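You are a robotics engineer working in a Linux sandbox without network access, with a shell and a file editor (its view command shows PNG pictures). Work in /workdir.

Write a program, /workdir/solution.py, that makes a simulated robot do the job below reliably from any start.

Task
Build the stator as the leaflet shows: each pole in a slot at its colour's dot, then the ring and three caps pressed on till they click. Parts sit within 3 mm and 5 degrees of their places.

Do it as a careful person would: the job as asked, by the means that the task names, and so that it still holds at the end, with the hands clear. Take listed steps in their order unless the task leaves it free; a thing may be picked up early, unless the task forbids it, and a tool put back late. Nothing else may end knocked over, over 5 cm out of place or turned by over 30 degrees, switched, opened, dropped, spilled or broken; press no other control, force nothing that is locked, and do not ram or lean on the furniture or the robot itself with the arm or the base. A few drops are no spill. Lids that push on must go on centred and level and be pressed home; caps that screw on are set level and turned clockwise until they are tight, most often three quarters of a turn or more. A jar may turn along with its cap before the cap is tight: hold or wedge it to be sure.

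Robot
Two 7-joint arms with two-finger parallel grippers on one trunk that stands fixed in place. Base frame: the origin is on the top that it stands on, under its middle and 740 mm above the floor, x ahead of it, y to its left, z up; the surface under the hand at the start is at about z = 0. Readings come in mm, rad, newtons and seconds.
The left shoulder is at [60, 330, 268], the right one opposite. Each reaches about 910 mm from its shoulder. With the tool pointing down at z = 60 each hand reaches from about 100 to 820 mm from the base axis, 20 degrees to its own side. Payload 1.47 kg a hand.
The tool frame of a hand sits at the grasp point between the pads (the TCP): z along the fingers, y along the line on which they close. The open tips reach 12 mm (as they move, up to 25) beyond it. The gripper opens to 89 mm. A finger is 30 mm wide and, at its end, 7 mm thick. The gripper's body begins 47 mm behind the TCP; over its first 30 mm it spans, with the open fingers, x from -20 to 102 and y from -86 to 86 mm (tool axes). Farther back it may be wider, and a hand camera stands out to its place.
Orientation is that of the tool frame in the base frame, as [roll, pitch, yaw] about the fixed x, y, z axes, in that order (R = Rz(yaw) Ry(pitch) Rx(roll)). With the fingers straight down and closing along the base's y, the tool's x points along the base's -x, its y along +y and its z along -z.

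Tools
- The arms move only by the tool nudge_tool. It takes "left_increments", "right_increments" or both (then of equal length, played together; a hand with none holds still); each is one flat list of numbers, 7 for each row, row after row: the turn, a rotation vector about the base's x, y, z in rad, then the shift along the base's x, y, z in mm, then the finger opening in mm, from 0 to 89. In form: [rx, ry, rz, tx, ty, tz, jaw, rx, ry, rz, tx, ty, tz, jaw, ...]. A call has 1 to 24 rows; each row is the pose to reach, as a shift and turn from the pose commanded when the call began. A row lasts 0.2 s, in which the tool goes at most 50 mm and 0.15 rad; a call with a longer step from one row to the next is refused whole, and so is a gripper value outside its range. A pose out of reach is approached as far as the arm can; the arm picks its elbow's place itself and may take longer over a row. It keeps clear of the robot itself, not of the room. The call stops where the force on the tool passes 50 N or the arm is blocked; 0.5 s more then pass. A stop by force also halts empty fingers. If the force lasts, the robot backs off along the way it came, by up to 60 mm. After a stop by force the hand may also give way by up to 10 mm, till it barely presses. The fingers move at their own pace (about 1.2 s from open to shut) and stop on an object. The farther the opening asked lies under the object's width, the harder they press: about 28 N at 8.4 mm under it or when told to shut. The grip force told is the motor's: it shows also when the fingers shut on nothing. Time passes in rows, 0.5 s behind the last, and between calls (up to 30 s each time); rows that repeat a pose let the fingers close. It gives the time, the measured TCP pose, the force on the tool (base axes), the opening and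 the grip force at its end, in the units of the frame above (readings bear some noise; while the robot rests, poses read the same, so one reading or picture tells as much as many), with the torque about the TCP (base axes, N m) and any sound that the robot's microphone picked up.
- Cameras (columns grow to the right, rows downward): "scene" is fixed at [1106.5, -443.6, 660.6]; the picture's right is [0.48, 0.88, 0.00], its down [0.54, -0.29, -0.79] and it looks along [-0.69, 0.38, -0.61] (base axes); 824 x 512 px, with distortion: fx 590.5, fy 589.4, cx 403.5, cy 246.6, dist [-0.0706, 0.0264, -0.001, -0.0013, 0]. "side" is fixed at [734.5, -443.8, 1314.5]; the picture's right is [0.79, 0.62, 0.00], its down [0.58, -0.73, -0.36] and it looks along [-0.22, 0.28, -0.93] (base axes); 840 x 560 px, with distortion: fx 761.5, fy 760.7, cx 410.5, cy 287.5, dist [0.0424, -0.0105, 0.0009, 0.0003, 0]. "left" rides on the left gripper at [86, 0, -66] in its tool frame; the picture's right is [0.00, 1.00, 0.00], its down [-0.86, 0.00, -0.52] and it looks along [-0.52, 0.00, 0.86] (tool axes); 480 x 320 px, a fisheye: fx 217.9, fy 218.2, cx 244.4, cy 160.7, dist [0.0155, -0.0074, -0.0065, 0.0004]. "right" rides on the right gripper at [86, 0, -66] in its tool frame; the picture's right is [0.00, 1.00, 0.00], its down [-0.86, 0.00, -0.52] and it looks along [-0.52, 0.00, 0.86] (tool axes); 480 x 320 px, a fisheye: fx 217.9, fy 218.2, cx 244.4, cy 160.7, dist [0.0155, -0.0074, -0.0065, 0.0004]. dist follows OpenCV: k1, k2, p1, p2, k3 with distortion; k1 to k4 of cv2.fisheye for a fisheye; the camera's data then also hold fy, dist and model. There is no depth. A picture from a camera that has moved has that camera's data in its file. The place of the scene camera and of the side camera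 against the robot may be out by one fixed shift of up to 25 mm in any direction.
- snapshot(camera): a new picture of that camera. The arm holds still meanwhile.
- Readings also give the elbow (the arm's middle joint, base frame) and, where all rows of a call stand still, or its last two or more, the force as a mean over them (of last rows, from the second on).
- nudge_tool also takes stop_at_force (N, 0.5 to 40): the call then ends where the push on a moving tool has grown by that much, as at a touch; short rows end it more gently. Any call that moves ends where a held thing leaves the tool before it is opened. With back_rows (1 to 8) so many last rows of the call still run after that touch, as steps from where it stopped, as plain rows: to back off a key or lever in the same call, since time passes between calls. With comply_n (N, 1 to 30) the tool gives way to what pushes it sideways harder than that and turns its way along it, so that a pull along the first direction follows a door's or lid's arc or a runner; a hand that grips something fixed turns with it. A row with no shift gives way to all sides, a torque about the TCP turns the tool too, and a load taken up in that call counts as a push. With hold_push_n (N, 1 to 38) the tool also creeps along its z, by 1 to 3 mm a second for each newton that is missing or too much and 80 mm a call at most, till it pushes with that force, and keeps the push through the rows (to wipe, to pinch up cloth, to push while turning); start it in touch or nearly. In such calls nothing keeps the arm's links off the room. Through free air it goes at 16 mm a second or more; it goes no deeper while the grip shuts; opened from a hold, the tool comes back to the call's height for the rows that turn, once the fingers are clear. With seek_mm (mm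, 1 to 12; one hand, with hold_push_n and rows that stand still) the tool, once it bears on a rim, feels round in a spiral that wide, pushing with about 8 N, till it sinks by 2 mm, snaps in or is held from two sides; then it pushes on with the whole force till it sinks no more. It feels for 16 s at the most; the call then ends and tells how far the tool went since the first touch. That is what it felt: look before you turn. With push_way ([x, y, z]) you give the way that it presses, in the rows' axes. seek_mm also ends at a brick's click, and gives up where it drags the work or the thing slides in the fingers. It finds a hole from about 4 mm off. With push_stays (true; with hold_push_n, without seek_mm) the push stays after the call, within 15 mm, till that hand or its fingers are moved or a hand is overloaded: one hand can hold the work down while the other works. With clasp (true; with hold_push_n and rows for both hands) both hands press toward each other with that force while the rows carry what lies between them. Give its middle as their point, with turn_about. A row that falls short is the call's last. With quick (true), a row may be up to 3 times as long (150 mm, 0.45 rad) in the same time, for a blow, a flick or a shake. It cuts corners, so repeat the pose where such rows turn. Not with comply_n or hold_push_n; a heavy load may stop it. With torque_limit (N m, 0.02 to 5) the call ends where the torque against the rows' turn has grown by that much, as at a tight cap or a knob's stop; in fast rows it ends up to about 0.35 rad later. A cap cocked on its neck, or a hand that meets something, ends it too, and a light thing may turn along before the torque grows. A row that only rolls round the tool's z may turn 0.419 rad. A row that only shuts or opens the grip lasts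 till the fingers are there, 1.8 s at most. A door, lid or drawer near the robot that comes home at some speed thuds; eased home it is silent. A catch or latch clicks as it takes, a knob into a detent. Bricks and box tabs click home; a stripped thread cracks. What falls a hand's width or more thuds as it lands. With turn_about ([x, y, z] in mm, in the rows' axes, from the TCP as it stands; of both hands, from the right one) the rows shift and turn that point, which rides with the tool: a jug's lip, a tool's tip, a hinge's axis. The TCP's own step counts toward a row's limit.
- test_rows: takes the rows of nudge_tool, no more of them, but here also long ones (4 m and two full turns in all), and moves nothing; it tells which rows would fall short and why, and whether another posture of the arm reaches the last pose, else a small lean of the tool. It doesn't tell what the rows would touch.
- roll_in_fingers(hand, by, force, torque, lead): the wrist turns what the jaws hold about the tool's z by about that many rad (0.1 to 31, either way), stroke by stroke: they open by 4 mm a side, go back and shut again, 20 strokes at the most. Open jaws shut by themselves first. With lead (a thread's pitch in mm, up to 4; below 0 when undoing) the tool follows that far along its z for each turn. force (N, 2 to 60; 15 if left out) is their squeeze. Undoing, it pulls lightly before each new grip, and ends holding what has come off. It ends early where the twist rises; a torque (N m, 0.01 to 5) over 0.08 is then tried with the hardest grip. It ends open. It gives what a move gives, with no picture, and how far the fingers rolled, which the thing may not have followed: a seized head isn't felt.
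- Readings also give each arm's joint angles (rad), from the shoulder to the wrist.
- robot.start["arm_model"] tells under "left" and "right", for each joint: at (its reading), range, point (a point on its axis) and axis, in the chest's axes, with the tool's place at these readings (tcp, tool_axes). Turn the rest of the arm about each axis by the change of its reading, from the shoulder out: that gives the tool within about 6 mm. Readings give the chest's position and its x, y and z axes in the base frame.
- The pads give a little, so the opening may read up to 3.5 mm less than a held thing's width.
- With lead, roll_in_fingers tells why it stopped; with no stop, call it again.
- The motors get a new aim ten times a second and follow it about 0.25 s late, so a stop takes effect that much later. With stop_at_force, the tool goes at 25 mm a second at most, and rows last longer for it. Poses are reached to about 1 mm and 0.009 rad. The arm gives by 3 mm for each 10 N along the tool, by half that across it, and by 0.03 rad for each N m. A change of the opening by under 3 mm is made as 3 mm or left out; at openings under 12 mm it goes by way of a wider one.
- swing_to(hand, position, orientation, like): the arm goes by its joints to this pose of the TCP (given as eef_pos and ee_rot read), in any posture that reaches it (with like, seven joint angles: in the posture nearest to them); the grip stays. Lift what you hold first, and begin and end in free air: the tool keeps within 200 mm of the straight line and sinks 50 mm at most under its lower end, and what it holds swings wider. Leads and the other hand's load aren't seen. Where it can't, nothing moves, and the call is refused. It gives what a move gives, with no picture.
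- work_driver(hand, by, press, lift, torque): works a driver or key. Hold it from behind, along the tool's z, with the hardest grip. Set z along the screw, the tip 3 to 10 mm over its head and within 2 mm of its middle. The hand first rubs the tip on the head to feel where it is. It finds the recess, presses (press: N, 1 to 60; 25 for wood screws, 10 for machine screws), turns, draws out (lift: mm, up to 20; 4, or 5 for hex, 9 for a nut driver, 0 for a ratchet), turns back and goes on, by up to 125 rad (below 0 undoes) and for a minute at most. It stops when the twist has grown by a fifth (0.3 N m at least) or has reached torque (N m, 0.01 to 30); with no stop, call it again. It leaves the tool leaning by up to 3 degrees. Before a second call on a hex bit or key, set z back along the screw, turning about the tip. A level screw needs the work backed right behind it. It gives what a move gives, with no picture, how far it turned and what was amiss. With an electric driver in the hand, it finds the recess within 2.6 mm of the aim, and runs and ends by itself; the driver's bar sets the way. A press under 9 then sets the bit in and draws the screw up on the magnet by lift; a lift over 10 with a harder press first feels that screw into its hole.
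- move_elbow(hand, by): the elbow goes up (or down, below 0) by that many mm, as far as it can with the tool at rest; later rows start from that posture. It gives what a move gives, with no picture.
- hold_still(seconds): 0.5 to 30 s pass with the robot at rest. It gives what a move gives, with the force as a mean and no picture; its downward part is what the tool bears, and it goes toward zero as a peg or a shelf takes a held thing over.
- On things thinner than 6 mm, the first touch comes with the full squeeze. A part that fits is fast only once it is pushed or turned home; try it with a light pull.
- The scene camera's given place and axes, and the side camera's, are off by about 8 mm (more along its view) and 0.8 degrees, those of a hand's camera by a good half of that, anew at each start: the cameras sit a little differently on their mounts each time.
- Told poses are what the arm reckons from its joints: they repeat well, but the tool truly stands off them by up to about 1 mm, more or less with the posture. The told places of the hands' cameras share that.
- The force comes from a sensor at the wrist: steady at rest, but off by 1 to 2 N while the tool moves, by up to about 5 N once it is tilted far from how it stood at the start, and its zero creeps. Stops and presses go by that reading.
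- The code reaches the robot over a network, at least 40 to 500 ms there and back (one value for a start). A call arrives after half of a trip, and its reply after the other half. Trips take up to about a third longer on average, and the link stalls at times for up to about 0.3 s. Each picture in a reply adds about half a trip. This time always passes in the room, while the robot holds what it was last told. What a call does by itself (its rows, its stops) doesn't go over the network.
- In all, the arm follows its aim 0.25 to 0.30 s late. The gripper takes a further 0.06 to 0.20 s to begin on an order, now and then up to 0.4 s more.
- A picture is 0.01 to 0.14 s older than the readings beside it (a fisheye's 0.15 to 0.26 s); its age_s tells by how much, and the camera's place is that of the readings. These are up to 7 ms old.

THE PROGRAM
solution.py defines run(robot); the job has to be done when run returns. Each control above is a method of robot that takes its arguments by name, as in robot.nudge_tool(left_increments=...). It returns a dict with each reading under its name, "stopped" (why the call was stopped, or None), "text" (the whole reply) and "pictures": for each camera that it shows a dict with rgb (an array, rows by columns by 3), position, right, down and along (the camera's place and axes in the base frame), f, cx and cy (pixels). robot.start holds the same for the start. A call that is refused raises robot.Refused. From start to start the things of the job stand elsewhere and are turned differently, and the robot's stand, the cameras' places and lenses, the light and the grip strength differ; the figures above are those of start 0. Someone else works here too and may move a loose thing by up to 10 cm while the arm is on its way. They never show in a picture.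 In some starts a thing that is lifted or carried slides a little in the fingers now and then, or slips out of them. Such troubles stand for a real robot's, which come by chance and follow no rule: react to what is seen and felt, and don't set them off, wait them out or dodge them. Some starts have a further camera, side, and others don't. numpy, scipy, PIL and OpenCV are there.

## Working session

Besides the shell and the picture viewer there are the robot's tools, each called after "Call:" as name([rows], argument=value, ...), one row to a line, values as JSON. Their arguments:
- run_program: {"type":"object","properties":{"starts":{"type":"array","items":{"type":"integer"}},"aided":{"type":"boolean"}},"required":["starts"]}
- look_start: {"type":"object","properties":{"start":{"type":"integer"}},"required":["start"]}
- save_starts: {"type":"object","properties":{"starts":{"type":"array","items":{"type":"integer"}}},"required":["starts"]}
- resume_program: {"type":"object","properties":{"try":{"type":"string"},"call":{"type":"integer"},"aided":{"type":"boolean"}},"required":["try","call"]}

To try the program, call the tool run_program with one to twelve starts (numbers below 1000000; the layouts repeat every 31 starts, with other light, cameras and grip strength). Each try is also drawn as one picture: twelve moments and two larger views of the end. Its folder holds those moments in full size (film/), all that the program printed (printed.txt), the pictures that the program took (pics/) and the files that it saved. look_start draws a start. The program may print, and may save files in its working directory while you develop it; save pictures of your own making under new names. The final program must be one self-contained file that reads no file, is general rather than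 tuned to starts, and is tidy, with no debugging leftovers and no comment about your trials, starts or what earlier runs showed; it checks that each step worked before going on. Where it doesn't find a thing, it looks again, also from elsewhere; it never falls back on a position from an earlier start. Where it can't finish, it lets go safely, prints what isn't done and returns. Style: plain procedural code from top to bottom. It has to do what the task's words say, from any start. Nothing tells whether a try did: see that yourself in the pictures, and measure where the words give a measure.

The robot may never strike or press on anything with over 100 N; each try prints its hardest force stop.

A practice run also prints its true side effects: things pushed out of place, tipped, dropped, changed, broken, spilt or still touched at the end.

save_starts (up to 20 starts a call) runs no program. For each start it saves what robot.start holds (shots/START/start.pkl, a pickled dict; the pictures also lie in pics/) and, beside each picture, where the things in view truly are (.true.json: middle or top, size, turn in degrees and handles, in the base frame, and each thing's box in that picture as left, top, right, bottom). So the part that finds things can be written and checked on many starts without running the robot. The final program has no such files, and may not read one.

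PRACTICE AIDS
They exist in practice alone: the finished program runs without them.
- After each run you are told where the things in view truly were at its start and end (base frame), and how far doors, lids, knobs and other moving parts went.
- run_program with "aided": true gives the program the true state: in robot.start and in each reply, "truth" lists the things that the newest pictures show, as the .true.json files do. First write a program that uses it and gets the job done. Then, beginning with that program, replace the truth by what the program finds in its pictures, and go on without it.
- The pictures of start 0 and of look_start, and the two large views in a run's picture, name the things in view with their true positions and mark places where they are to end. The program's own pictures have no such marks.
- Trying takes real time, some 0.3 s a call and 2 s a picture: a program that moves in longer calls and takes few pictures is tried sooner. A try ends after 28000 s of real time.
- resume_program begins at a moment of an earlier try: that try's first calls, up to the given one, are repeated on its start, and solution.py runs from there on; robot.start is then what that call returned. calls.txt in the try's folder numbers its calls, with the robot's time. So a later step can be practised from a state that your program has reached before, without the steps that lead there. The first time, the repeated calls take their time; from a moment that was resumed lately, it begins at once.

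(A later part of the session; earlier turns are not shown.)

View /workdir/src/90_job.py

```text
     1	# ---------------------------------------------------------------- fitting
     2	
     3	def fitting_pose(grip):
     4	    """The tool's pose when the held part sits in its place."""
     5	    p, angle = seat(grip.hold.kind, grip.index)
     6	    R = pointing_down(angle + grip.turn)
     7	    return p - R @ S.held[grip.hand].p, R
     8	
     9	
    10	def look_past_poles(hand):
    11	    """Measures the carrier from a little farther out, where the poles hide fewer of its dots; tells whether they showed."""
    12	    p, R = S.aim[hand]
    13	    if not is_near_and_clear(hand, joints(hand), p + 30 * R[:, 0], R):
    14	        return False
    15	    move(hand, p + 30 * R[:, 0])
    16	    found = locate_carrier(take_picture(hand))
    17	    move(hand, p)
    18	    return found
    19	
    20	
    21	def line_up(grip, gap):
    22	    """Brings the held part over its place, `gap` higher than it will sit, measuring the carrier on the way."""
    23	    hand = grip.hand
    24	    for _ in range(3):
    25	        p, R = fitting_pose(grip)
    26	        q, cost = station(hand, p, R, S.held[hand].width)
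    27	        if not np.isfinite(cost):
    28	            raise Setback("the place is out of this hand's reach")
    29	        travel(hand, q)
    30	        if not locate_carrier(take_picture(hand)) and not look_past_poles(hand):
    31	            S.stator_looks = 3
    32	            S.blocked.append((p, R))
    33	            raise Setback("the carrier's dots do not show")
    34	        if norm(fitting_pose(grip)[0] - p) < 15:
    35	            break
    36	    p, R = fitting_pose(grip)
    37	    move(hand, p + (gap + 6) * UP, R, stop_at_force=8)
    38	    locate_carrier(take_picture(hand))
    39	
    40	
    41	def height(hand):
    42	    return tool_pose(hand)[0][2]
    43	
    44	
    45	def feel_in(grip, gap, entered, force):
    46	    """Lowers the part gently and, where it meets a rim, feels round till it gets within `entered` of its seat."""
    47	    hand = grip.hand
    48	    line_up(grip, gap)
    49	    for search in (2, 2.5, 4):
    50	        p, R = fitting_pose(grip)
    51	        move_exactly(hand, p + gap * UP, R, stop_at_force=8)
    52	        move(hand, S.aim[hand][0] - (gap + 2) * UP, step=2.5, stop_at_force=4)
    53	        if entered < height(hand) - p[2] < gap + 2:
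    54	            press(hand, force, seek_mm=search)
    55	        if height(hand) - p[2] < entered:
    56	            return
    57	        rise_to(hand, p[2] + gap + 6, step=5)
    58	        locate_carrier(take_picture(hand))
    59	    S.stator_looks = 3
    60	    raise Setback("the part does not go in")
    61	
    62	
    63	def push_home(hand, top, opening, forces, clicks=-np.inf):
    64	    """Feels with the finger tips whether the part's top is at this point; pushes while it is higher or a click is due."""
    65	    level = top[2] + tip_reach(opening) + 2
    66	    rise_to(hand, level + 14)
    67	    set_jaw(hand, opening)
    68	    move(hand, at_height(top, level + 12), stop_at_force=6)
    69	    move(hand, at_height(S.aim[hand][0], level - 6), step=2, stop_at_force=6)
    70	    for force in forces:
    71	        if -2.5 < height(hand) - level < 8 and (height(hand) - level > 1.2 or S.clicks < clicks):
    72	            press(hand, force)
    73	    miss = height(hand) - level
    74	    rise_to(hand, level + 20)
    75	    if abs(miss) > 2.5:
    76	        S.stator_looks = 3
    77	        raise Setback(f"the part's top is {miss:.0f} mm off its height")
    78	
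    79	
    80	def fit_pole(grip):
    81	    hand = grip.hand
    82	    feel_in(grip, 29, 12, 8)
    83	    move(hand, S.aim[hand][0] + UP)
    84	    set_jaw(hand, 29)
    85	    S.held[hand] = None
    86	    middle, angle = seat(grip.hold.kind, grip.index)
    87	    push_home(hand, middle - 2.5 * heading(angle) + 17.1 * UP, 0, (15, 28))
    88	
    89	
    90	def straighten_pole(kind, index):
    91	    """Turns a fitted pole square to its slot by gripping its flanges; the inner finger feels for the gap beside the shaft."""
    92	    hand, R, _ = go_over_slot(kind, index)
    93	    (middle, angle), outwards = seat(kind, index), 1.1
    94	    set_jaw(hand, 33)
    95	    for _ in range(4):
    96	        move_exactly(hand, middle + outwards * heading(angle) + 54 * UP, R, stop_at_force=6)
    97	        move(hand, S.aim[hand][0] - 16 * UP, step=2, stop_at_force=3)
    98	        short = height(hand) - middle[2] - 38
    99	        if short < 1.8:
   100	            set_jaw(hand, 16)
   101	            set_jaw(hand, 29)
   102	            break
   103	        outwards += 1.1 if short > 7 else -0.8  # high up it has met the shaft, lower down the poles beside
   104	        rise_to(hand, middle[2] + 58)
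   105	    rise_to(hand, HOVER)
   106	
   107	
   108	def poles_sit_well():
   109	    """Checks the poles by their pins, as later work can turn them in their slots; sets those straight that need it."""
   110	    shifts = {place: [] for place in S.fitted}
   111	    cams = look_at_stator()
   112	    for cam in cams:
   113	        locate_carrier(cam)
   114	        for place in S.fitted:
   115	            middle, angle = seat(*place)
   116	            shift = find_pins(close_up(cam, middle, POLE.radius + 5), middle, rot_z(angle), 3.5)
   117	            shifts[place] += [] if shift is None else [shift[1]]
   118	    amiss = [place for place, seen in shifts.items() if len(seen) < len(cams) / 2]
   119	    turned = [place for place, seen in shifts.items() if place not in amiss and abs(np.median(seen)) > 1.05]
   120	    for place in amiss:
   121	        S.fitted.remove(place)
   122	        S.stator_looks = 3
   123	    for place in turned:
   124	        straighten_pole(*place)
   125	    return not amiss + turned
   126	
   127	
   128	def click_home(grip, clicks, top, tips_apart, opening):
   129	    """Lets go of the part and presses on its top till the clicks reach this count. Without a click it must bear a light pull."""
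   130	    hand, hold, (p, R) = grip.hand, S.held[grip.hand], fitting_pose(grip)
   131	    set_jaw(hand, opening)
   132	    S.held[hand] = None
   133	    move(hand, S.aim[hand][0], R)
   134	    push_home(hand, seat(hold.kind, grip.index)[0] + top * UP, tips_apart, (26, 32, 38), clicks)
   135	    if S.clicks < clicks:
   136	        set_jaw(hand, opening)
   137	        move(hand, p + 2 * UP, step=4, stop_at_force=5)
   138	        shut_on_part(hand)
   139	        if not move(hand, S.aim[hand][0] + 12 * UP, step=1, stop_at_force=2.5):
   140	            S.held[hand] = hold
   141	            raise Setback("the part does not click")
   142	        set_jaw(hand, opening)
   143	        S.clicks = clicks
   144	
   145	
   146	def ring_on_shaft(cam):
   147	    """The best fit to the picture of a ring that sits on the shaft."""
   148	    locate_carrier(cam)
   149	    p, angle = seat("ring", 0)
   150	    cam.valid &= ~silhouettes(cam, [(*p[:2], SHAFT[0] + 1, SHAFT[1], RING_SEAT)])
   151	    view, freedom = close_up(cam, p, RING.radius + 5), np.diag([1.5, 1.5, 1.5, 0, 0, 1])[[0, 1, 2, 5]]
   152	    fit = min((refine_pose(view, "ring", RING, p + 1.5 * UP, rot_z(angle + turn), freedom, rounds=4)
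   153	               for turn in np.linspace(-0.12, 0.12, 5)), key=lambda fit: fit.misfit)
   154	    return refine_pose(view, "ring", RING, fit.p, fit.R, freedom, rounds=12)
   155	
   156	
   157	def fit_ring(grip):
   158	    """The key leaves the ring some play, and the click fixes its turn; so it is set straight before it is pressed."""
   159	    hand, clicks = grip.hand, S.clicks + 1
   160	    feel_in(grip, 26, 12, 10)
   161	    for _ in range(4):
   162	        set_jaw(hand, 70)
   163	        turn = wrap(azimuth(ring_on_shaft(take_picture(hand)).R[:, 0]) - seat("ring", 0)[1])
   164	        if abs(turn) < np.radians(1.5) or S.clicks >= clicks:
   165	            return click_home(grip, clicks, 3, 43, 70)
   166	        shut_on_part(hand)
   167	        move(hand, S.aim[hand][0], rot_z(-turn) @ S.aim[hand][1])
   168	    raise Setback("the ring cannot be set straight")
   169	
   170	
   171	def fit_cap(grip):
   172	    clicks = S.clicks + 1
   173	    feel_in(grip, 14, 7, 8)
   174	    if S.clicks < clicks:
   175	        press(grip.hand, 16)
   176	    click_home(grip, clicks, HALF_HEIGHT["cap"], 0, 22)
   177	
   178	
   179	def install(kind, places):
   180	    """Fits one part of this kind in one of the places and gives that place."""
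   181	    clicks, grip = S.clicks, None
   182	    for _ in range(30):
   183	        if S.reply["clock"] > TIME_LIMIT:
   184	            raise Setback("the time is up")
   185	        try:
   186	            if grip and S.clicks > clicks:  # it has clicked home, whatever went wrong after that
   187	                if S.held[grip.hand]:
   188	                    S.held[grip.hand] = None
   189	                    set_jaw(grip.hand, width(grip.hand) + 10)
   190	                return grip.index
   191	            clear_hands(places)
   192	            part = None if S.stator_looks else find_part(kind)
   193	            if part is None:
   194	                index = recover(kind, places)
   195	                if index is not None:
   196	                    return index
   197	                continue
   198	            S.in_vain.append((kind, part.p))  # until the part is in the fingers
   199	            grip = plan_fitting(part, places) if part.R[2, 2] > 0.7 else None
   200	            if grip:
   201	                pick_up(grip, part)
   202	                {"ring": fit_ring, "cap": fit_cap}.get(kind, fit_pole)(grip)
   203	                return grip.index
   204	            rearrange(part, places)
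   205	        except (Setback, S.robot.Refused, ValueError, cv2.error) as setback:
   206	            print(f"{NAMES[kind]}: {setback}; trying again.")
   207	    raise Setback(f"no attempt with the {NAMES[kind]} worked")
   208	
   209	
   210	# ---------------------------------------------------------------- the job
   211	
   212	def look_round():
   213	    """Pictures from all round, taken with both hands high up."""
   214	    cams = []
   215	    for hand in HANDS:
   216	        p, R = link_frames(hand, joints(hand))[-1]
   217	        q = postures(hand, at_height(p, 360), R)
   218	        q = q[np.argmin(norm(q - joints(hand)))]
   219	        for q7 in np.sign(q[6]) * np.array([2.4, 0.8, -0.8, -2.4]):
   220	            swing(hand, np.r_[q[:6], q7])
   221	            cams.append(take_picture(hand))
   222	    return cams
   223	
   224	
   225	def measure_carrier():
   226	    """Sets up the hands' cameras on the carrier and reads its dots and its key; gives the pictures, or none if it fails."""
   227	    S.dot_colours, cams = np.zeros((9, 3)), []
   228	    for hand in sorted(HANDS, key=lambda hand: norm(SHOULDER[hand] - S.centre)):
   229	        for _ in range(3):
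   230	            try:
   231	                cams += calibrate(hand)
   232	                S.calibrated = sorted({hand, *S.calibrated})
   233	                break
   234	            except Setback as setback:
   235	                print(f"Measuring with the {hand} hand: {setback}.")
   236	    keys = sum((key_scores(cam) for cam in cams), np.zeros(9))
   237	    S.key = int(np.argmax(keys))
   238	    dots_read = S.dot_colours.any(1).all() and (np.bincount(np.argmax(S.dot_colours, 1), minlength=3) == 3).all()
   239	    return cams if dots_read and keys[S.key] > 1.5 * np.sort(keys)[-2] else []
   240	
   241	
   242	def survey():
   243	    """Maps the room and finds the carrier and the loose parts."""
   244	    wide = look_round()
   245	    views = wide
   246	    for attempt in range(5):
   247	        places = carrier_candidates(views + [take_picture(name) for name in S.fixed_cameras])
   248	        if places:
   249	            S.centre = places[attempt // 2 % len(places)]
   250	            map_room(wide, S.centre)
   251	            S.resting = {hand: resting_postures(hand) for hand in HANDS}
   252	            close = measure_carrier()
   253	            if close:
   254	                cams = [remounted(cam, S.mount[cam.name]) for cam in wide] + close
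   255	                fit_leaflet(cams)
   256	                for cam in cams:
   257	                    note_parts(cam)
   258	                return
   259	            for hand in HANDS:
   260	                step_aside(hand, np.array([[*S.centre, 250]]))
   261	        views = [take_picture(hand) for hand in HANDS] if places else look_round()
   262	    raise Setback("the carrier was not found")
   263	
   264	
   265	def open_places(kind):
   266	    return [index for index in S.places[kind] if (kind, index) not in S.fitted]
   267	
   268	
   269	def fit_all(kinds):
   270	    for kind in kinds:
   271	        while open_places(kind):
   272	            S.fitted.append((kind, install(kind, open_places(kind))))
   273	
   274	
   275	def build():
   276	    """Follows the leaflet: the poles colour by colour, the ring, the caps."""
   277	    S.places = {colour: np.flatnonzero(np.argmax(S.dot_colours, 1) == k) for k, colour in enumerate(COLOURS)}
   278	    S.places.update(ring=[0], cap=[0, 1, 2])
   279	    for _ in range(4):
   280	        fit_all(COLOURS)
   281	        try:
   282	            clear_hands([])
   283	            if poles_sit_well():
   284	                break
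   285	        except Setback as setback:
   286	            print(f"Checking the poles: {setback}.")
   287	    else:
   288	        print("A pole may not sit quite straight.")
   289	    fit_all(COLOURS + ("ring", "cap"))
   290	
   291	
   292	def withdraw():
   293	    """Puts down whatever the hands still hold and takes them away from the stator."""
   294	    for _ in range(3):
   295	        try:
   296	            clear_hands([])
   297	            for hand in S.resting:
   298	                if norm((tool_pose(hand)[0] - S.centre)[:2]) < 150:
   299	                    step_aside(hand, np.array([[*S.centre, 150]]))
   300	            return
   301	        except Setback as setback:
   302	            print(f"Withdrawing: {setback}.")
   303	    for hand in HANDS:
   304	        if S.held[hand]:
   305	            move(hand, at_height(S.aim[hand][0], 28), step=8, stop_at_force=3)
   306	            set_jaw(hand, width(hand) + 20)
   307	            rise_to(hand, HOVER)
   308	
   309	
   310	def run(robot):
   311	    S.robot, S.reply, S.random = robot, robot.start, np.random.default_rng(0)
   312	    S.fixed_cameras = [name for name in robot.start["pictures"] if name not in HANDS]
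   313	    S.aim, S.settled = {hand: tool_pose(hand) for hand in HANDS}, True
   314	    S.jaw, S.held, S.mount = dict.fromkeys(HANDS, 89.0), dict.fromkeys(HANDS), dict.fromkeys(HANDS, np.zeros(6))
   315	    S.failed, S.blocked, S.resting, S.calibrated = {hand: [] for hand in HANDS}, [], {}, []
   316	    S.yaw, S.loose, S.in_vain, S.fitted, S.clicks, S.stator_looks = 0.0, [], [], [], 0, 0
   317	    try:
   318	        survey()
   319	        build()
   320	        print("The stator is built." if S.clicks >= 4 else "Not done: a part that had clicked has come loose again.")
   321	    except Setback as setback:
   322	        missing = {kind: (1 if kind == "ring" else 3) - sum(other == kind for other, _ in S.fitted) for kind in NAMES}
   323	        print(f"Not done, as {setback}: " + ", ".join(f"{count} x {NAMES[kind]}" for kind, count in missing.items() if count) + ".")
   324	    try:
   325	        withdraw()
   326	    except Setback as setback:
   327	        print(f"Not done: clearing the hands, as {setback}.")
   328	
```

```bash
cd /workdir; cat src/10_head.py src/85_strays.py; ls runs/043_start1045 runs/043_start1045/film; cat dev/pics.py
```

```text
"""Builds the stator: nine poles into their slots, then the ring, then three caps.

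Lengths are in mm, angles in rad, forces in N; poses are given in the base frame.
"""
from types import SimpleNamespace

import cv2
import numpy as np
from scipy.optimize import least_squares
from scipy.spatial.transform import Rotation

HANDS = ("left", "right")
UP = np.array([0.0, 0.0, 1.0])
TIME_LIMIT = 4500.0  # seconds after which no new attempt is begun

S = SimpleNamespace()  # what is known of the robot and the table; filled by run()


class Setback(Exception):
    """A step did not work out; the caller looks again and tries anew."""


# ---------------------------------------------------------------- geometry

def rot_z(a):
    c, s = np.cos(a), np.sin(a)
    o = np.zeros_like(c)
    return np.stack([c, -s, o, s, c, o, o, o, o + 1], -1).reshape(np.shape(a) + (3, 3))


def rot_y(a):
    c, s = np.cos(a), np.sin(a)
    o = np.zeros_like(c)
    return np.stack([c, o, s, o, o + 1, o, -s, o, c], -1).reshape(np.shape(a) + (3, 3))


def rot(vector):
    return Rotation.from_rotvec(vector).as_matrix()


def rotvec(matrix):
    return Rotation.from_matrix(matrix).as_rotvec()


def wrap(a):
    return (a + np.pi) % (2 * np.pi) - np.pi


def norm(v):
    return np.linalg.norm(v, axis=-1)


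def heading(a):
    return np.stack([np.cos(a), np.sin(a), np.zeros_like(a, float)], -1)


def azimuth(v):
    return np.arctan2(v[..., 1], v[..., 0])


def at_height(p, z):
    return np.array([p[0], p[1], z], float)


def pointing_down(yaw, tilt=0.0):
    """Tool axes with the camera's side towards `yaw`; a tilt above 0 raises that side."""
    return rot_z(yaw) @ np.diag([1.0, -1.0, -1.0]) @ rot_y(tilt)


# ---------------------------------------------------------------- parts that have fallen on the stator

def signs_of(cam, kind):
    """How much each pixel speaks for a part of this kind that does not belong to the stator."""
    rgb, mat = cv2.GaussianBlur(np.float32(cam.rgb), (0, 0), 0.6), mat_mask(cam.rgb)
    masks, light = colour_masks(rgb), rgb.mean(2) / np.median(rgb[mat].mean(1))
    plain = ~(mat | masks["red"] | masks["yellow"] | masks["blue"]) & cam.valid
    fitted = [(*cylinder(kind, seat(kind, index)[0]), seat(kind, index)[0][2] - HALF_HEIGHT.get(kind, 18))
              for other, index in S.fitted if other == kind]
    shaft, poles = (*S.centre[:2], SHAFT[0] + 2, SHAFT[1], HUB[1]), POLE_SEAT + 17
    tops = silhouettes(cam, [(*S.centre[:2], POLE_CIRCLE + 12, poles)])
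    if kind == "ring":
        return (plain & (light < 0.75)) * np.where(silhouettes(cam, [(*S.centre[:2], *HUB, poles)]), 0.5, 1.0)
    if kind == "cap":
        weight = np.where(silhouettes(cam, [(*S.centre[:2], *PLATE)]) & ~tops, 0.1, 1.0)
        return (plain & (light > 1.3) & ~silhouettes(cam, fitted + [shaft])) * weight
    dots = [(*(S.centre + DOT_CIRCLE * heading(angle))[:2], DOT_RADIUS + 2.5, PLATE_TOP) for angle in slot_angles(S.yaw)]
    return masks[kind] & cam.valid & ~silhouettes(cam, fitted + dots + [shaft] * (kind == "yellow"))


def find_stray(cams, kind):
    """The point over the carrier where the views agree best on such a part, and how strongly."""
    across = np.arange(-90, 91, 2.5)
    points = S.centre + np.stack(np.meshgrid(across, across, np.arange(15, 90, 4), indexing="ij"), -1).reshape(len(across) ** 2, -1, 3)
    votes = np.mean([np.sqrt(look_up(cam, cv2.GaussianBlur(np.float32(signs_of(cam, kind)), (0, 0), 0.4 * SHAPES[kind].radius), points))
                     for cam in cams], 0) * (norm((points - S.centre)[..., :2]) < 90) * 0.87 ** failures(kind, points, 15)
    return points.reshape(-1, 3)[np.argmax(votes)], votes.max()


def stator_heights(points):
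    """Height of the stator's top at the points."""
    outlines = [np.c_[circle(radius, 24), np.full(24, top)] for radius, top in (PLATE, HUB, SHAFT)]
    for kind, index in S.fitted:
        p, angle = seat(kind, index)
        outlines += np.split(p - S.centre + SHAPES[kind].corners @ rot_z(angle).T, SHAPES[kind].cuts[1:-1])
    heights = np.zeros((401, 401), np.float32)
    for outline in sorted(outlines, key=lambda outline: outline[:, 2].max()):
        cv2.fillConvexPoly(heights, np.int32(np.round(outline[:, :2])) + 200, float(outline[:, 2].max()))
    x, y, _ = np.moveaxis(np.int32(np.round(points - S.centre)) + 200, -1, 0)
    return cv2.dilate(heights, disc(1))[y, x]


def plan_pinch(kind, p):
    """A grip from above on a part at p that lies any way, as deep as the stator lets the fingers go and shut."""
    radius, narrowest, openings = {"cap": (8, 8, (40, 30)), "ring": (22, 44, (89, 78))}.get(kind, (18, 16, (68, 56, 46)))
    yaw, along = np.reshape(np.meshgrid(np.radians(np.arange(0, 360, 15)), np.arange(-26, 27, 2)), (2, -1))
    middles, options = p + along[:, None] * heading(yaw), []
    for opening in openings:
        swept = np.array([(x, side * y, 0) for x in np.linspace(-15.5, 15.5, 12) for side in (-1, 1)
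                          for y in np.arange(narrowest / 2, opening / 2 + 10, 2)])
        tips = np.maximum(stator_heights(middles[:, None] + swept @ np.swapaxes(rot_z(yaw), 1, 2)).max(1) + 2, p[2] - 16)
        overlap = radius - np.hypot(np.maximum(abs(along) - 13, 0), np.maximum(tips - p[2] + 3, 0))
        cost = radius - overlap + abs(along) / 6 + (openings[0] - opening) / 4 + 4 * S.random.random(len(yaw))
        options += [(cost[k], at_height(middles[k], tips[k] + 25), pointing_down(yaw[k]), opening) for k in np.argsort(cost)[:20]]
    grips = []
    for cost, place, R, opening in options:
        for hand in S.calibrated:
            q, reach = station(hand, place, R, opening)
            grips.append(SimpleNamespace(cost=cost + reach / 2, hand=hand, q=q, p=place, R=R, opening=opening))
    return min(grips, key=lambda grip: grip.cost)


def look_at_stator():
    """Pictures of the stator from all sides."""
    cams = []
    for yaw in np.radians(np.arange(0, 360, 90)) + S.random.random():
        try:
            cams.append(look_at(S.centre, S.calibrated, sides=(yaw,)))
        except Setback as setback:
            print(f"No look from that side: {setback}.")
            continue
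        locate_carrier(cams[-1])
        note_parts(cams[-1])
    if len(cams) < 2:
        raise Setback("the stator cannot be seen")
    return cams


def look_for_stray(kind, sure):
    """The place of such a part on the stator, if any; `sure` if it is nowhere else."""
    cams = look_at_stator()
    p, votes = find_stray(cams, kind)
    if kind == "ring" and votes < 0.63:  # on the shaft it hardly stands out against the hub, which is black too
        fits = [ring_on_shaft(cam) for cam in cams]
        return np.mean([fit.p for fit in fits], 0) if np.median([fit.misfit for fit in fits]) < 0.25 else None
    return p if votes > (0.15 if sure else 0.55 if kind == "cap" else 0.38) else None


def go_over_slot(kind, index):
    """Brings a hand over the slot, ready to close along it; gives the hand, its axes and its picture from there."""
    middle, angle = seat(kind, index)
    options = [(*station(hand, middle + 38 * UP, R, 48), hand, R)
               for hand in S.calibrated for R in (pointing_down(angle + side * np.pi / 2) for side in (-1, 1))]
    q, cost, hand, R = min(options, key=lambda option: option[1])
    if not np.isfinite(cost):
        raise Setback("no hand reaches the slot")
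    set_jaw(hand, 60)
    travel(hand, q)
    move_exactly(hand, middle + 80 * UP, R, stop_at_force=4)
    cam = take_picture(hand)
    locate_carrier(cam)
    return hand, rot_z(seat(kind, index)[1] - angle) @ R, cam


def finish_fallen_pole(kind, index):
    """Presses home a pole that has fallen right into its slot, pins up; tells whether it had."""
    hand, _, cam = go_over_slot(kind, index)
    middle, angle = seat(kind, index)
    if wrong_end(close_up(cam, middle, POLE.radius + 5), middle, rot_z(angle)):
        return False
    push_home(hand, middle - 2.5 * heading(angle) + 17.1 * UP, 0, (15, 28))
    return True


def take_off_stator(kind, p, places):
    """Pinches the part that lies at p on the stator and puts it on the mat."""
    grip = plan_pinch(kind, p)
    hand = grip.hand
    if not np.isfinite(grip.cost):
        raise Setback("no hand reaches the part on the stator")
    set_jaw(hand, grip.opening)
    travel(hand, grip.q)
    move_exactly(hand, at_height(grip.p, 125), grip.R)
    if move(hand, grip.p, step=4, stop_at_force=4):  # the tips will reach farther as they shut
        move(hand, S.aim[hand][0] + (26 - tip_reach(grip.opening)) * UP)
    shut_on_part(hand, giving_way=True)
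    at, R = tool_pose(hand)
    S.held[hand] = SimpleNamespace(kind=kind, p=(p - at) @ R, R=R.T, width=width(hand))
    if move(hand, S.aim[hand][0] + 40 * UP, step=3, stop_at_force=5):
        S.held[hand] = None
        set_jaw(hand, grip.opening)
        raise Setback("the part on the stator does not come free")
    clear_hands(places)


def recover(kind, places):
    """Deals with a part that may have fallen on the stator; gives its place if it could be fitted where it fell."""
    sure, S.stator_looks = not S.stator_looks, (S.stator_looks - 1) % 4
    if sure:  # what would not be taken from the mat gets another chance after this
        S.in_vain = [(other, place) for other, place in S.in_vain if not on_workplace(place)]
    p, slot = look_for_stray(kind, sure), None
    if p is not None:
        if kind in COLOURS and p[2] > 40 and failures(kind, p, 15) % 3 < 2:
            slot = next((index for index in places if norm((p - seat(kind, index)[0])[:2]) < 17), None)
        S.in_vain.append((kind, p))
        if slot is None or not finish_fallen_pole(kind, slot):
            slot = None
            take_off_stator(kind, p, places)
        S.in_vain = [(other, place) for other, place in S.in_vain if on_workplace(place)]
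    S.stator_looks = 0
    return slot
runs/043_start1045:
calls.txt
film
film.png
pics
printed.txt
solution.py

runs/043_start1045/film:
00_0s.png
01_163s.png
02_408s.png
03_896s.png
04_1469s.png
05_1879s.png
06_2342s.png
07_2678s.png
08_3224s.png
09_4044s.png
10_4285s.png
11_4816s.png
exec(open('dev/ring2.py').read().split('def setup')[0])
run,t0,t1=sys.argv[1],float(sys.argv[2]),float(sys.argv[3])
calls=[l.split() for l in open(f'runs/{run}/calls.txt')]
snaps=[(int(c[0]),float(c[1])) for c in calls if c[3]=='snapshot']
js=sorted([f for f in glob.glob(f'runs/{run}/pics/*.json') if 'true' not in f and not os.path.basename(f).startswith('000')],key=lambda f:int(os.path.basename(f).split('_')[0]))
print(len(snaps),len(js));ims=[];lab=[];prev=0
for (n,t),f in zip(snaps,js):
    if t0<=t<=t1:
        c=load(f);p,R=tool_of(c);name=os.path.basename(f)[:-5]
        print(n,t,name,''.join({'swing_to':'S','nudge_tool':'n','hold_still':'.'}.get(x[3],'') for x in calls[prev:n]),p.round().tolist(),f'yaw {np.degrees(azimuth(R[:,0])):.0f} tilt {np.degrees(np.arcsin(R[2,0])):.0f}' if 'left' in name or 'right' in name else '')
        ims.append(cv2.resize(np.uint8(255*(c.rgb/255)**.75),(300,200),interpolation=cv2.INTER_AREA));lab.append(f'{n} {t:.0f}s')
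    prev=n
sheet(ims[:48],'view/a.png',6,lab)
```

```bash
cd /workdir; cat src/80_handling.py
```

```text
# ---------------------------------------------------------------- finding the loose parts

PATIENCE = 5  # attempts on one part before the table is searched for another


def note_parts(cam):
    """Brings the list of loose parts up to date with the picture, and gives what it shows."""
    spots, bare = spot_parts(cam), np.float32(mat_mask(cam.rgb) & cam.valid)
    patch = np.c_[np.vstack([circle(k / 4, 8 * k) for k in range(1, 5)]), np.zeros(80)][None]
    S.loose = [spot for spot in S.loose if norm(spot.p - cam.origin) > 450
               or look_up(cam, bare, spot.p + patch * (15 + 0.03 * spot.distance)).min() < 0.9]
    for spot in spots:
        known = min((other for other in S.loose if other.kind == spot.kind),
                    key=lambda other: norm(other.p - spot.p), default=None)
        if known is None or norm(known.p - spot.p) > 18 + 0.035 * max(spot.distance, known.distance):
            known = SimpleNamespace(**vars(spot), trust=0.0)
            S.loose.append(known)
        known.trust += min(1, 300 / spot.distance) * (1 if spot.plain else 0.1)
        if spot.distance < known.distance + 50:
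            known.p, known.distance = spot.p, spot.distance
    return spots


def failures(kind, p, reach=30.0):
    """How many attempts to take such a part from this place have come to nothing."""
    return sum(norm((p - place)[..., :2]) < reach for other, place in S.in_vain if other == kind)


def best_hint(kind, trust=0.0):
    return max((spot for spot in S.loose if spot.kind == kind and spot.trust > trust and failures(kind, spot.p) < PATIENCE),
               key=lambda spot: (failures(kind, spot.p) < 3, spot.trust), default=None)


def forget(kind, p, reach=30.0):
    S.loose = [spot for spot in S.loose if spot.kind != kind or norm((spot.p - p)[:2]) > reach]


def expect(kind, p):
    """Makes this place the first one to look at for such a part."""
    forget(kind, p)
    S.loose.append(SimpleNamespace(kind=kind, p=at_height(p, 15), distance=400.0, trust=100.0))


def search_table(kind):
    """Looks over the mat with the fixed cameras, then from one place after another, till such a part shows."""
    for name in S.fixed_cameras:
        note_parts(take_picture(name))
    places = [p for p in GRID[30::36, 18::36].reshape(-1, 3) if on_workplace(p) and on_grid(S.mat_depth, p) > 20 and 150 < norm(p) < 900]
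    for p in sorted(places, key=lambda p: norm(p - S.centre) + 150 * S.random.random()):
        if best_hint(kind, 0.18):
            return
        try:
            note_parts(look_at(p, height=230))
        except Setback as setback:
            print(f"No look from there: {setback}.")


def cylinder(kind, p):
    """An upright cylinder (x, y, radius, height) round an upright part with its middle at p."""
    return (*p[:2], GIRTH.get(kind, 19), p[2] + HALF_HEIGHT.get(kind, 18))


def obstacles(spots=(), part=None):
    """The stator and the loose parts other than this one."""
    return ([(*S.centre[:2], radius, height) for radius, height in (PLATE, HUB, SHAFT)]
            + [cylinder(kind, seat(kind, index)[0]) for kind, index in S.fitted]
            + [cylinder(spot.kind, at_height(spot.p, HALF_HEIGHT.get(spot.kind, 18))) for spot in spots
               if spot.distance < 400 and norm((spot.p - part.p)[:2]) > (40 if spot.kind == part.kind != "cap" else 12)])


def lies(part):
    return abs(part.R[2, 2]) < 0.7


def sight_part(kind, place, sides=()):
    """Looks at the place from close by and measures the nearest part of this kind; None if none shows."""
    forget(kind, place, 1.0)
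    cam = look_at(place, sides=sides)
    spots = note_parts(cam)
    near = [spot.p for spot in spots if spot.kind == kind and norm(spot.p - place) < 130]
    for p in sorted(near, key=lambda p: norm(p - place)) or [place]:
        part = match_part(cam, kind, p) if on_workplace(p) and failures(kind, p) < PATIENCE else None
        if part and on_workplace(part.p) and not on_leaflet(cam, part.p):
            expect(kind, part.p)
            part.things = obstacles(spots, part)
            return part
        forget(kind, p)
    return None


def look_again(part):
    """A second measure of a part that lies on its side or was seen badly."""
    axis = azimuth(part.R[:, 2])
    try:  # which end of a lying part is which shows only from one of them
        again = sight_part(part.kind, part.p, (axis, axis + np.pi) if lies(part) else ())
    except Setback as setback:
        print(f"No second look: {setback}.")
        again = None
    return again if again and (lies(part) or doubt(again) < doubt(part)) else part


def find_part(kind):
    """A measured part of this kind on the mat, or None."""
    searches = 0
    for _ in range(12):
        if not best_hint(kind, 0.0 if searches else 0.6) and searches < 2:
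            search_table(kind)
            searches += 1
        if not best_hint(kind):
            break
        part = sight_part(kind, best_hint(kind).p)
        if part:
            return look_again(part) if lies(part) or part.misfit > 0.4 else part
    return None


# ---------------------------------------------------------------- gripping

def tool_for(hold, p, R):
    """The tool's pose when the part that it holds in this way has the pose p, R."""
    axes = R @ hold.R.T
    return p - axes @ hold.p, axes


def plan_grip(hand, part, R, middle, opening):
    """A grip with tool axes R that has the part's middle at this point of the tool frame."""
    hold = SimpleNamespace(kind=part.kind, p=np.array(middle, float), R=R.T @ part.R)
    q, cost = station(hand, *tool_for(hold, part.p, part.R), opening, part.things)
    return SimpleNamespace(hand=hand, hold=hold, opening=opening, q=q, cost=cost)


def seat(kind, index):
    """Middle and direction of a fitted part."""
    if kind in COLOURS:
        angle = slot_angles(S.yaw)[index]
        return S.centre + POLE_CIRCLE * heading(angle) + POLE_SEAT * UP, angle
    angle = slot_angles(S.yaw)[S.key]
    if kind == "ring":
        return S.centre + RING_SEAT * UP, angle
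    angle += STUD_ANGLES[index]
    return S.centre + STUD_CIRCLE * heading(angle) + CAP_SEAT * UP, angle


def plan_fitting(part, places, known=None):
    """The easiest way to take an upright part straight to one of the places, or None."""
    kind, known, best = part.kind, {} if known is None else known, None
    if kind in COLOURS:  # by the top of the bobbin's two flanges
        ways = [(side * np.pi / 2, (0, -1.15 * side, 37.5), 44, [side * np.pi / 2]) for side in (-1, 1)]
    elif kind == "ring":  # the finger tips must later pass beside its studs
        ways = [(turn, (0, 0, 17.3), 80, [turn]) for turn in np.radians(np.arange(0, 360, 60))]
    else:  # the fingers must pass between the other caps
        ways = [(turn, (0, 0, 21), 36, [0, np.pi]) for turn in np.radians(np.arange(0, 360, 45))]
    for hand in S.calibrated:
        for turn, middle, opening, fitting_turns in ways:
            grip = plan_grip(hand, part, pointing_down(azimuth(part.R[:, 0]) + turn), middle, opening)
            for index in places if grip.cost < EASY else []:
                for fitting_turn in fitting_turns:
                    if (hand, index, fitting_turn) not in known:
                        p, angle = seat(kind, index)
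                        known[hand, index, fitting_turn] = station(hand, p + middle[2] * UP, pointing_down(angle + fitting_turn),
                                                                   opening, start=grip.q)[1]
                    cost = grip.cost + known[hand, index, fitting_turn]
                    if cost < (best.cost if best else 2 * EASY):
                        best = SimpleNamespace(**{**vars(grip), "cost": cost}, index=index, turn=fitting_turn)
    return best


def shut_on_part(hand, giving_way=False):
    """Shuts the fingers; if asked, the hand gives way meanwhile, so as to centre itself on a part that is stuck."""
    opening = S.jaw[hand]
    if giving_way:
        S.jaw[hand] = 0.0
        move(hand, S.aim[hand][0], settle=14, comply_n=2)
        S.aim[hand] = tool_pose(hand)
    set_jaw(hand, 0)
    if width(hand) < 8:
        set_jaw(hand, opening)
        raise Setback("the fingers shut on nothing")


def pick_up(grip, part):
    """Goes down to the part, measuring it again on the way, and lifts it."""
    hand, hold = grip.hand, grip.hold
    if failures(part.kind, part.p) > 1:  # should this attempt fail too, the next one takes another grip
        S.blocked.append(tool_for(hold, part.p, part.R))
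    set_jaw(hand, max(grip.opening, 60))
    travel(hand, grip.q)
    S.jaw[hand] = grip.opening
    for going_down, over in ((move, 45), (move_exactly, part.p[2] + tip_reach(grip.opening) - hold.p[2] + 8)):
        seen = match_part(take_picture(hand), part.kind, part.p, like=part.R)
        if seen is None or norm(seen.p - part.p) > 12 or turn_between(part.kind, seen.R, part.R) > 1:
            raise Setback("the part is not as it was seen")
        part = seen
        p, R = tool_for(hold, part.p, part.R)
        going_down(hand, p + over * UP, R)
    aim = S.aim[hand][0] - (tool_pose(hand)[0][2] - p[2]) * UP
    if move(hand, aim, step=4, stop_at_force=5) and tool_pose(hand)[0][2] > p[2] + 2.5:
        raise Setback("the fingers met something on the way down")
    p, R = tool_pose(hand)
    shut_on_part(hand)
    # The pads centre the part between them; along them it stays where it was.
    middle = (part.p - p) @ R
    S.held[hand] = SimpleNamespace(kind=part.kind, p=np.array([middle[0], hold.p[1], middle[2]]), R=hold.R, width=width(hand))
    forget(part.kind, part.p)
    S.in_vain.pop()
    rise_to(hand, HOVER)


def free_places(things):
    """Open spots on the mat within easy reach, in no particular order."""
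    points = GRID[::4, ::4].reshape(-1, 3)
    taken = np.array([thing[:2] for thing in things] + [spot.p[:2] for spot in S.loose])
    good = ((on_grid(S.mat_depth, points) > 45) & (norm(points[:, None, :2] - taken).min(1) > 75) & ~near_robot(points, 180)
            & (norm(points - S.centre) > 150) & (norm(points - S.centre) < 420) & (points[:, 0] > 150))
    return S.random.permutation(points[good])


def plan_setting_down(hand, hold, tilt, places, things, start=None):
    """A pose in which the hand can leave the part on the mat, best one from which it can then be fitted."""
    shape, known, best = SHAPES[hold.kind], {}, SimpleNamespace(cost=np.inf)
    for count, spot in enumerate(free_places(things)[:250]):
        R = pointing_down(S.random.uniform(-np.pi, np.pi), tilt)
        axes = R @ hold.R
        p = at_height(spot, -(shape.corners @ axes[2]).min()) - R @ hold.p
        q, cost = station(hand, p, R, 70, things, start)
        if cost < best.cost:
            if axes[2, 2] > 0.8:
                left = SimpleNamespace(kind=hold.kind, things=things)
                left.p, left.R = resting(shape, -UP, spot, azimuth(axes[:, 0] + np.cross(axes[:, 1], UP)))
                after = plan_fitting(left, places, known)
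                cost += after.cost if after else 3 * EASY + norm(spot - S.centre) / 30
            else:
                cost += norm(spot - (430, 0, 0)) / 30
            if cost < best.cost:
                best = SimpleNamespace(cost=cost, q=q, p=p, R=R, spot=spot)
        if count > 30 and best.cost < EASY * (1 + count / 100):
            break
    return best


def set_down(hand, target):
    """Lowers the held part till it touches the mat, and lets go."""
    hold = S.held[hand]
    if not np.isfinite(target.cost):
        raise Setback("there is no free place for the part")
    travel(hand, target.q)
    move(hand, target.p + 14 * UP, target.R, stop_at_force=8)
    move(hand, target.p - 3 * UP, step=2, stop_at_force=2.5)
    S.held[hand] = None
    expect(hold.kind, target.spot)
    set_jaw(hand, hold.width + 24)
    rise_to(hand, HOVER)


def clear_hands(places):
    """Leaves both hands empty and above the table; what one still holds goes back on the mat."""
    for hand in HANDS:
        if not S.settled:
            rest()
        hold, (p, R) = S.held[hand], tool_pose(hand)
        if hold and (width(hand) < hold.width - 6 or S.jaw[hand] > 0):
            S.held[hand] = None
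            expect(hold.kind, p + R @ hold.p)
            S.stator_looks = 3 * int(norm((p - S.centre)[:2]) < 200)
        rise_to(hand, HOVER)
        if S.held[hand]:
            set_down(hand, plan_setting_down(hand, hold, np.arcsin(R[2, 0]), places, obstacles()))


def deepest_hold(part, R, tilts, opening):
    """Where in the tool frame the part's middle lies deepest between the pads with the fingers touching nothing."""
    shape, axes = SHAPES[part.kind], R.T @ part.R
    along, depth = np.reshape(np.meshgrid(np.arange(-12, 12.1), np.arange(-8, 12.1, 0.5)), (2, -1))
    middles = np.stack([along, 0 * along, tip_reach(0.85 * np.ptp(shape.corners @ axes[1])) - depth], 1)
    score = np.minimum(15 - abs(along), depth) + 0.3 * shape.radius - 3 - 0.02 * abs(along)
    for tilt, spare in zip(tilts, (1.2, 0.0)):
        height = -(shape.corners @ (pointing_down(0, tilt) @ axes)[2]).min()
        score[15 * abs(np.sin(tilt)) + along * np.sin(tilt) + depth * np.cos(tilt) > height - spare] = 0
    balls = np.array(finger_balls(opening))
    score[(distance_to(part.things, part.p + (balls[:, :3] - middles[:, None]) @ R.T) < balls[:, 3] + 1).any(1)] = 0
    return middles[np.argmax(score)], score.max()


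def plan_moving(part, ways, places):
    """The best grip among the ways (the tool's yaw, its tilts at the start and the end) and where to set the part down."""
    grips, best = [], None
    for yaw, tilts in ways:
        R = pointing_down(yaw, tilts[0])
        across = np.ptp(SHAPES[part.kind].corners @ part.R.T @ R[:, 1])
        askew = abs(np.sin(2 * (yaw - ways[0][0]))) * (part.kind in COLOURS or lies(part))
        for play in (24, 10):
            middle, depth = deepest_hold(part, R, tilts, min(across + play, 89))
            for hand in HANDS if depth > 1.5 else []:
                grip = plan_grip(hand, part, R, middle, min(across + play, 89))
                grip.tilt = tilts[1]
                grip.cost += (3 * tilts[0] ** 2 + 10 / depth + 30 / play + 4 * (hand not in S.calibrated) + 6 * askew
                              + 3 * (part.kind in COLOURS) * abs(grip.hold.R[1, 1]))
                grips.append(grip)
            if depth > 10 and min(grip.cost for grip in grips[-2:]) < EASY:
                break
    for grip in sorted(grips, key=lambda grip: grip.cost)[:4]:
        if grip.cost < 3 * EASY and (best is None or grip.cost + 1.5 * EASY < best[0]):
            target = plan_setting_down(grip.hand, grip.hold, grip.tilt, places, part.things, grip.q)
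            if grip.cost + target.cost < (best[0] if best else np.inf):
                best = (grip.cost + target.cost, grip, target)
    return best and best[1:]


def rearrange(part, places):
    """Moves a part that cannot be fitted from where it is to a better place, if it can with a quarter turn towards upright."""
    outwards = min((part.p - shoulder for shoulder in SHOULDER.values()), key=norm)
    first = azimuth(part.R[:, 2] if lies(part) else part.R[:, 0] if part.kind in COLOURS else outwards)
    yaws, plan = first + np.arange(24) * np.pi / 12, None
    if part.R[2, 2] < 0.7:
        # The end on the camera's side rises as the tilt grows.
        rising, sinking = (yaws[:1], yaws[12:13]) if lies(part) else [yaws[::6 if part.kind in COLOURS else 2]] * 2
        turns = [(-0.26, 0.96), (-0.14, 1.04)]
        plan = plan_moving(part, [(yaw, tilts) for yaw in rising for tilts in turns]
                           + [(yaw, tilts[::-1]) for yaw in sinking for tilts in turns], places)
    for some_yaws, tilts in ((yaws[::2], (0, 0.35, 0.6, 0.87, -0.3)), (yaws, (0.2, 0.75, 1.04, -0.5))):
        plan = plan or plan_moving(part, [(yaw, (tilt, tilt)) for yaw in some_yaws for tilt in tilts], places)
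    if plan is None:
        raise Setback("no hand can take the part where it lies")
    pick_up(plan[0], part)
    set_down(plan[0].hand, plan[1])
```

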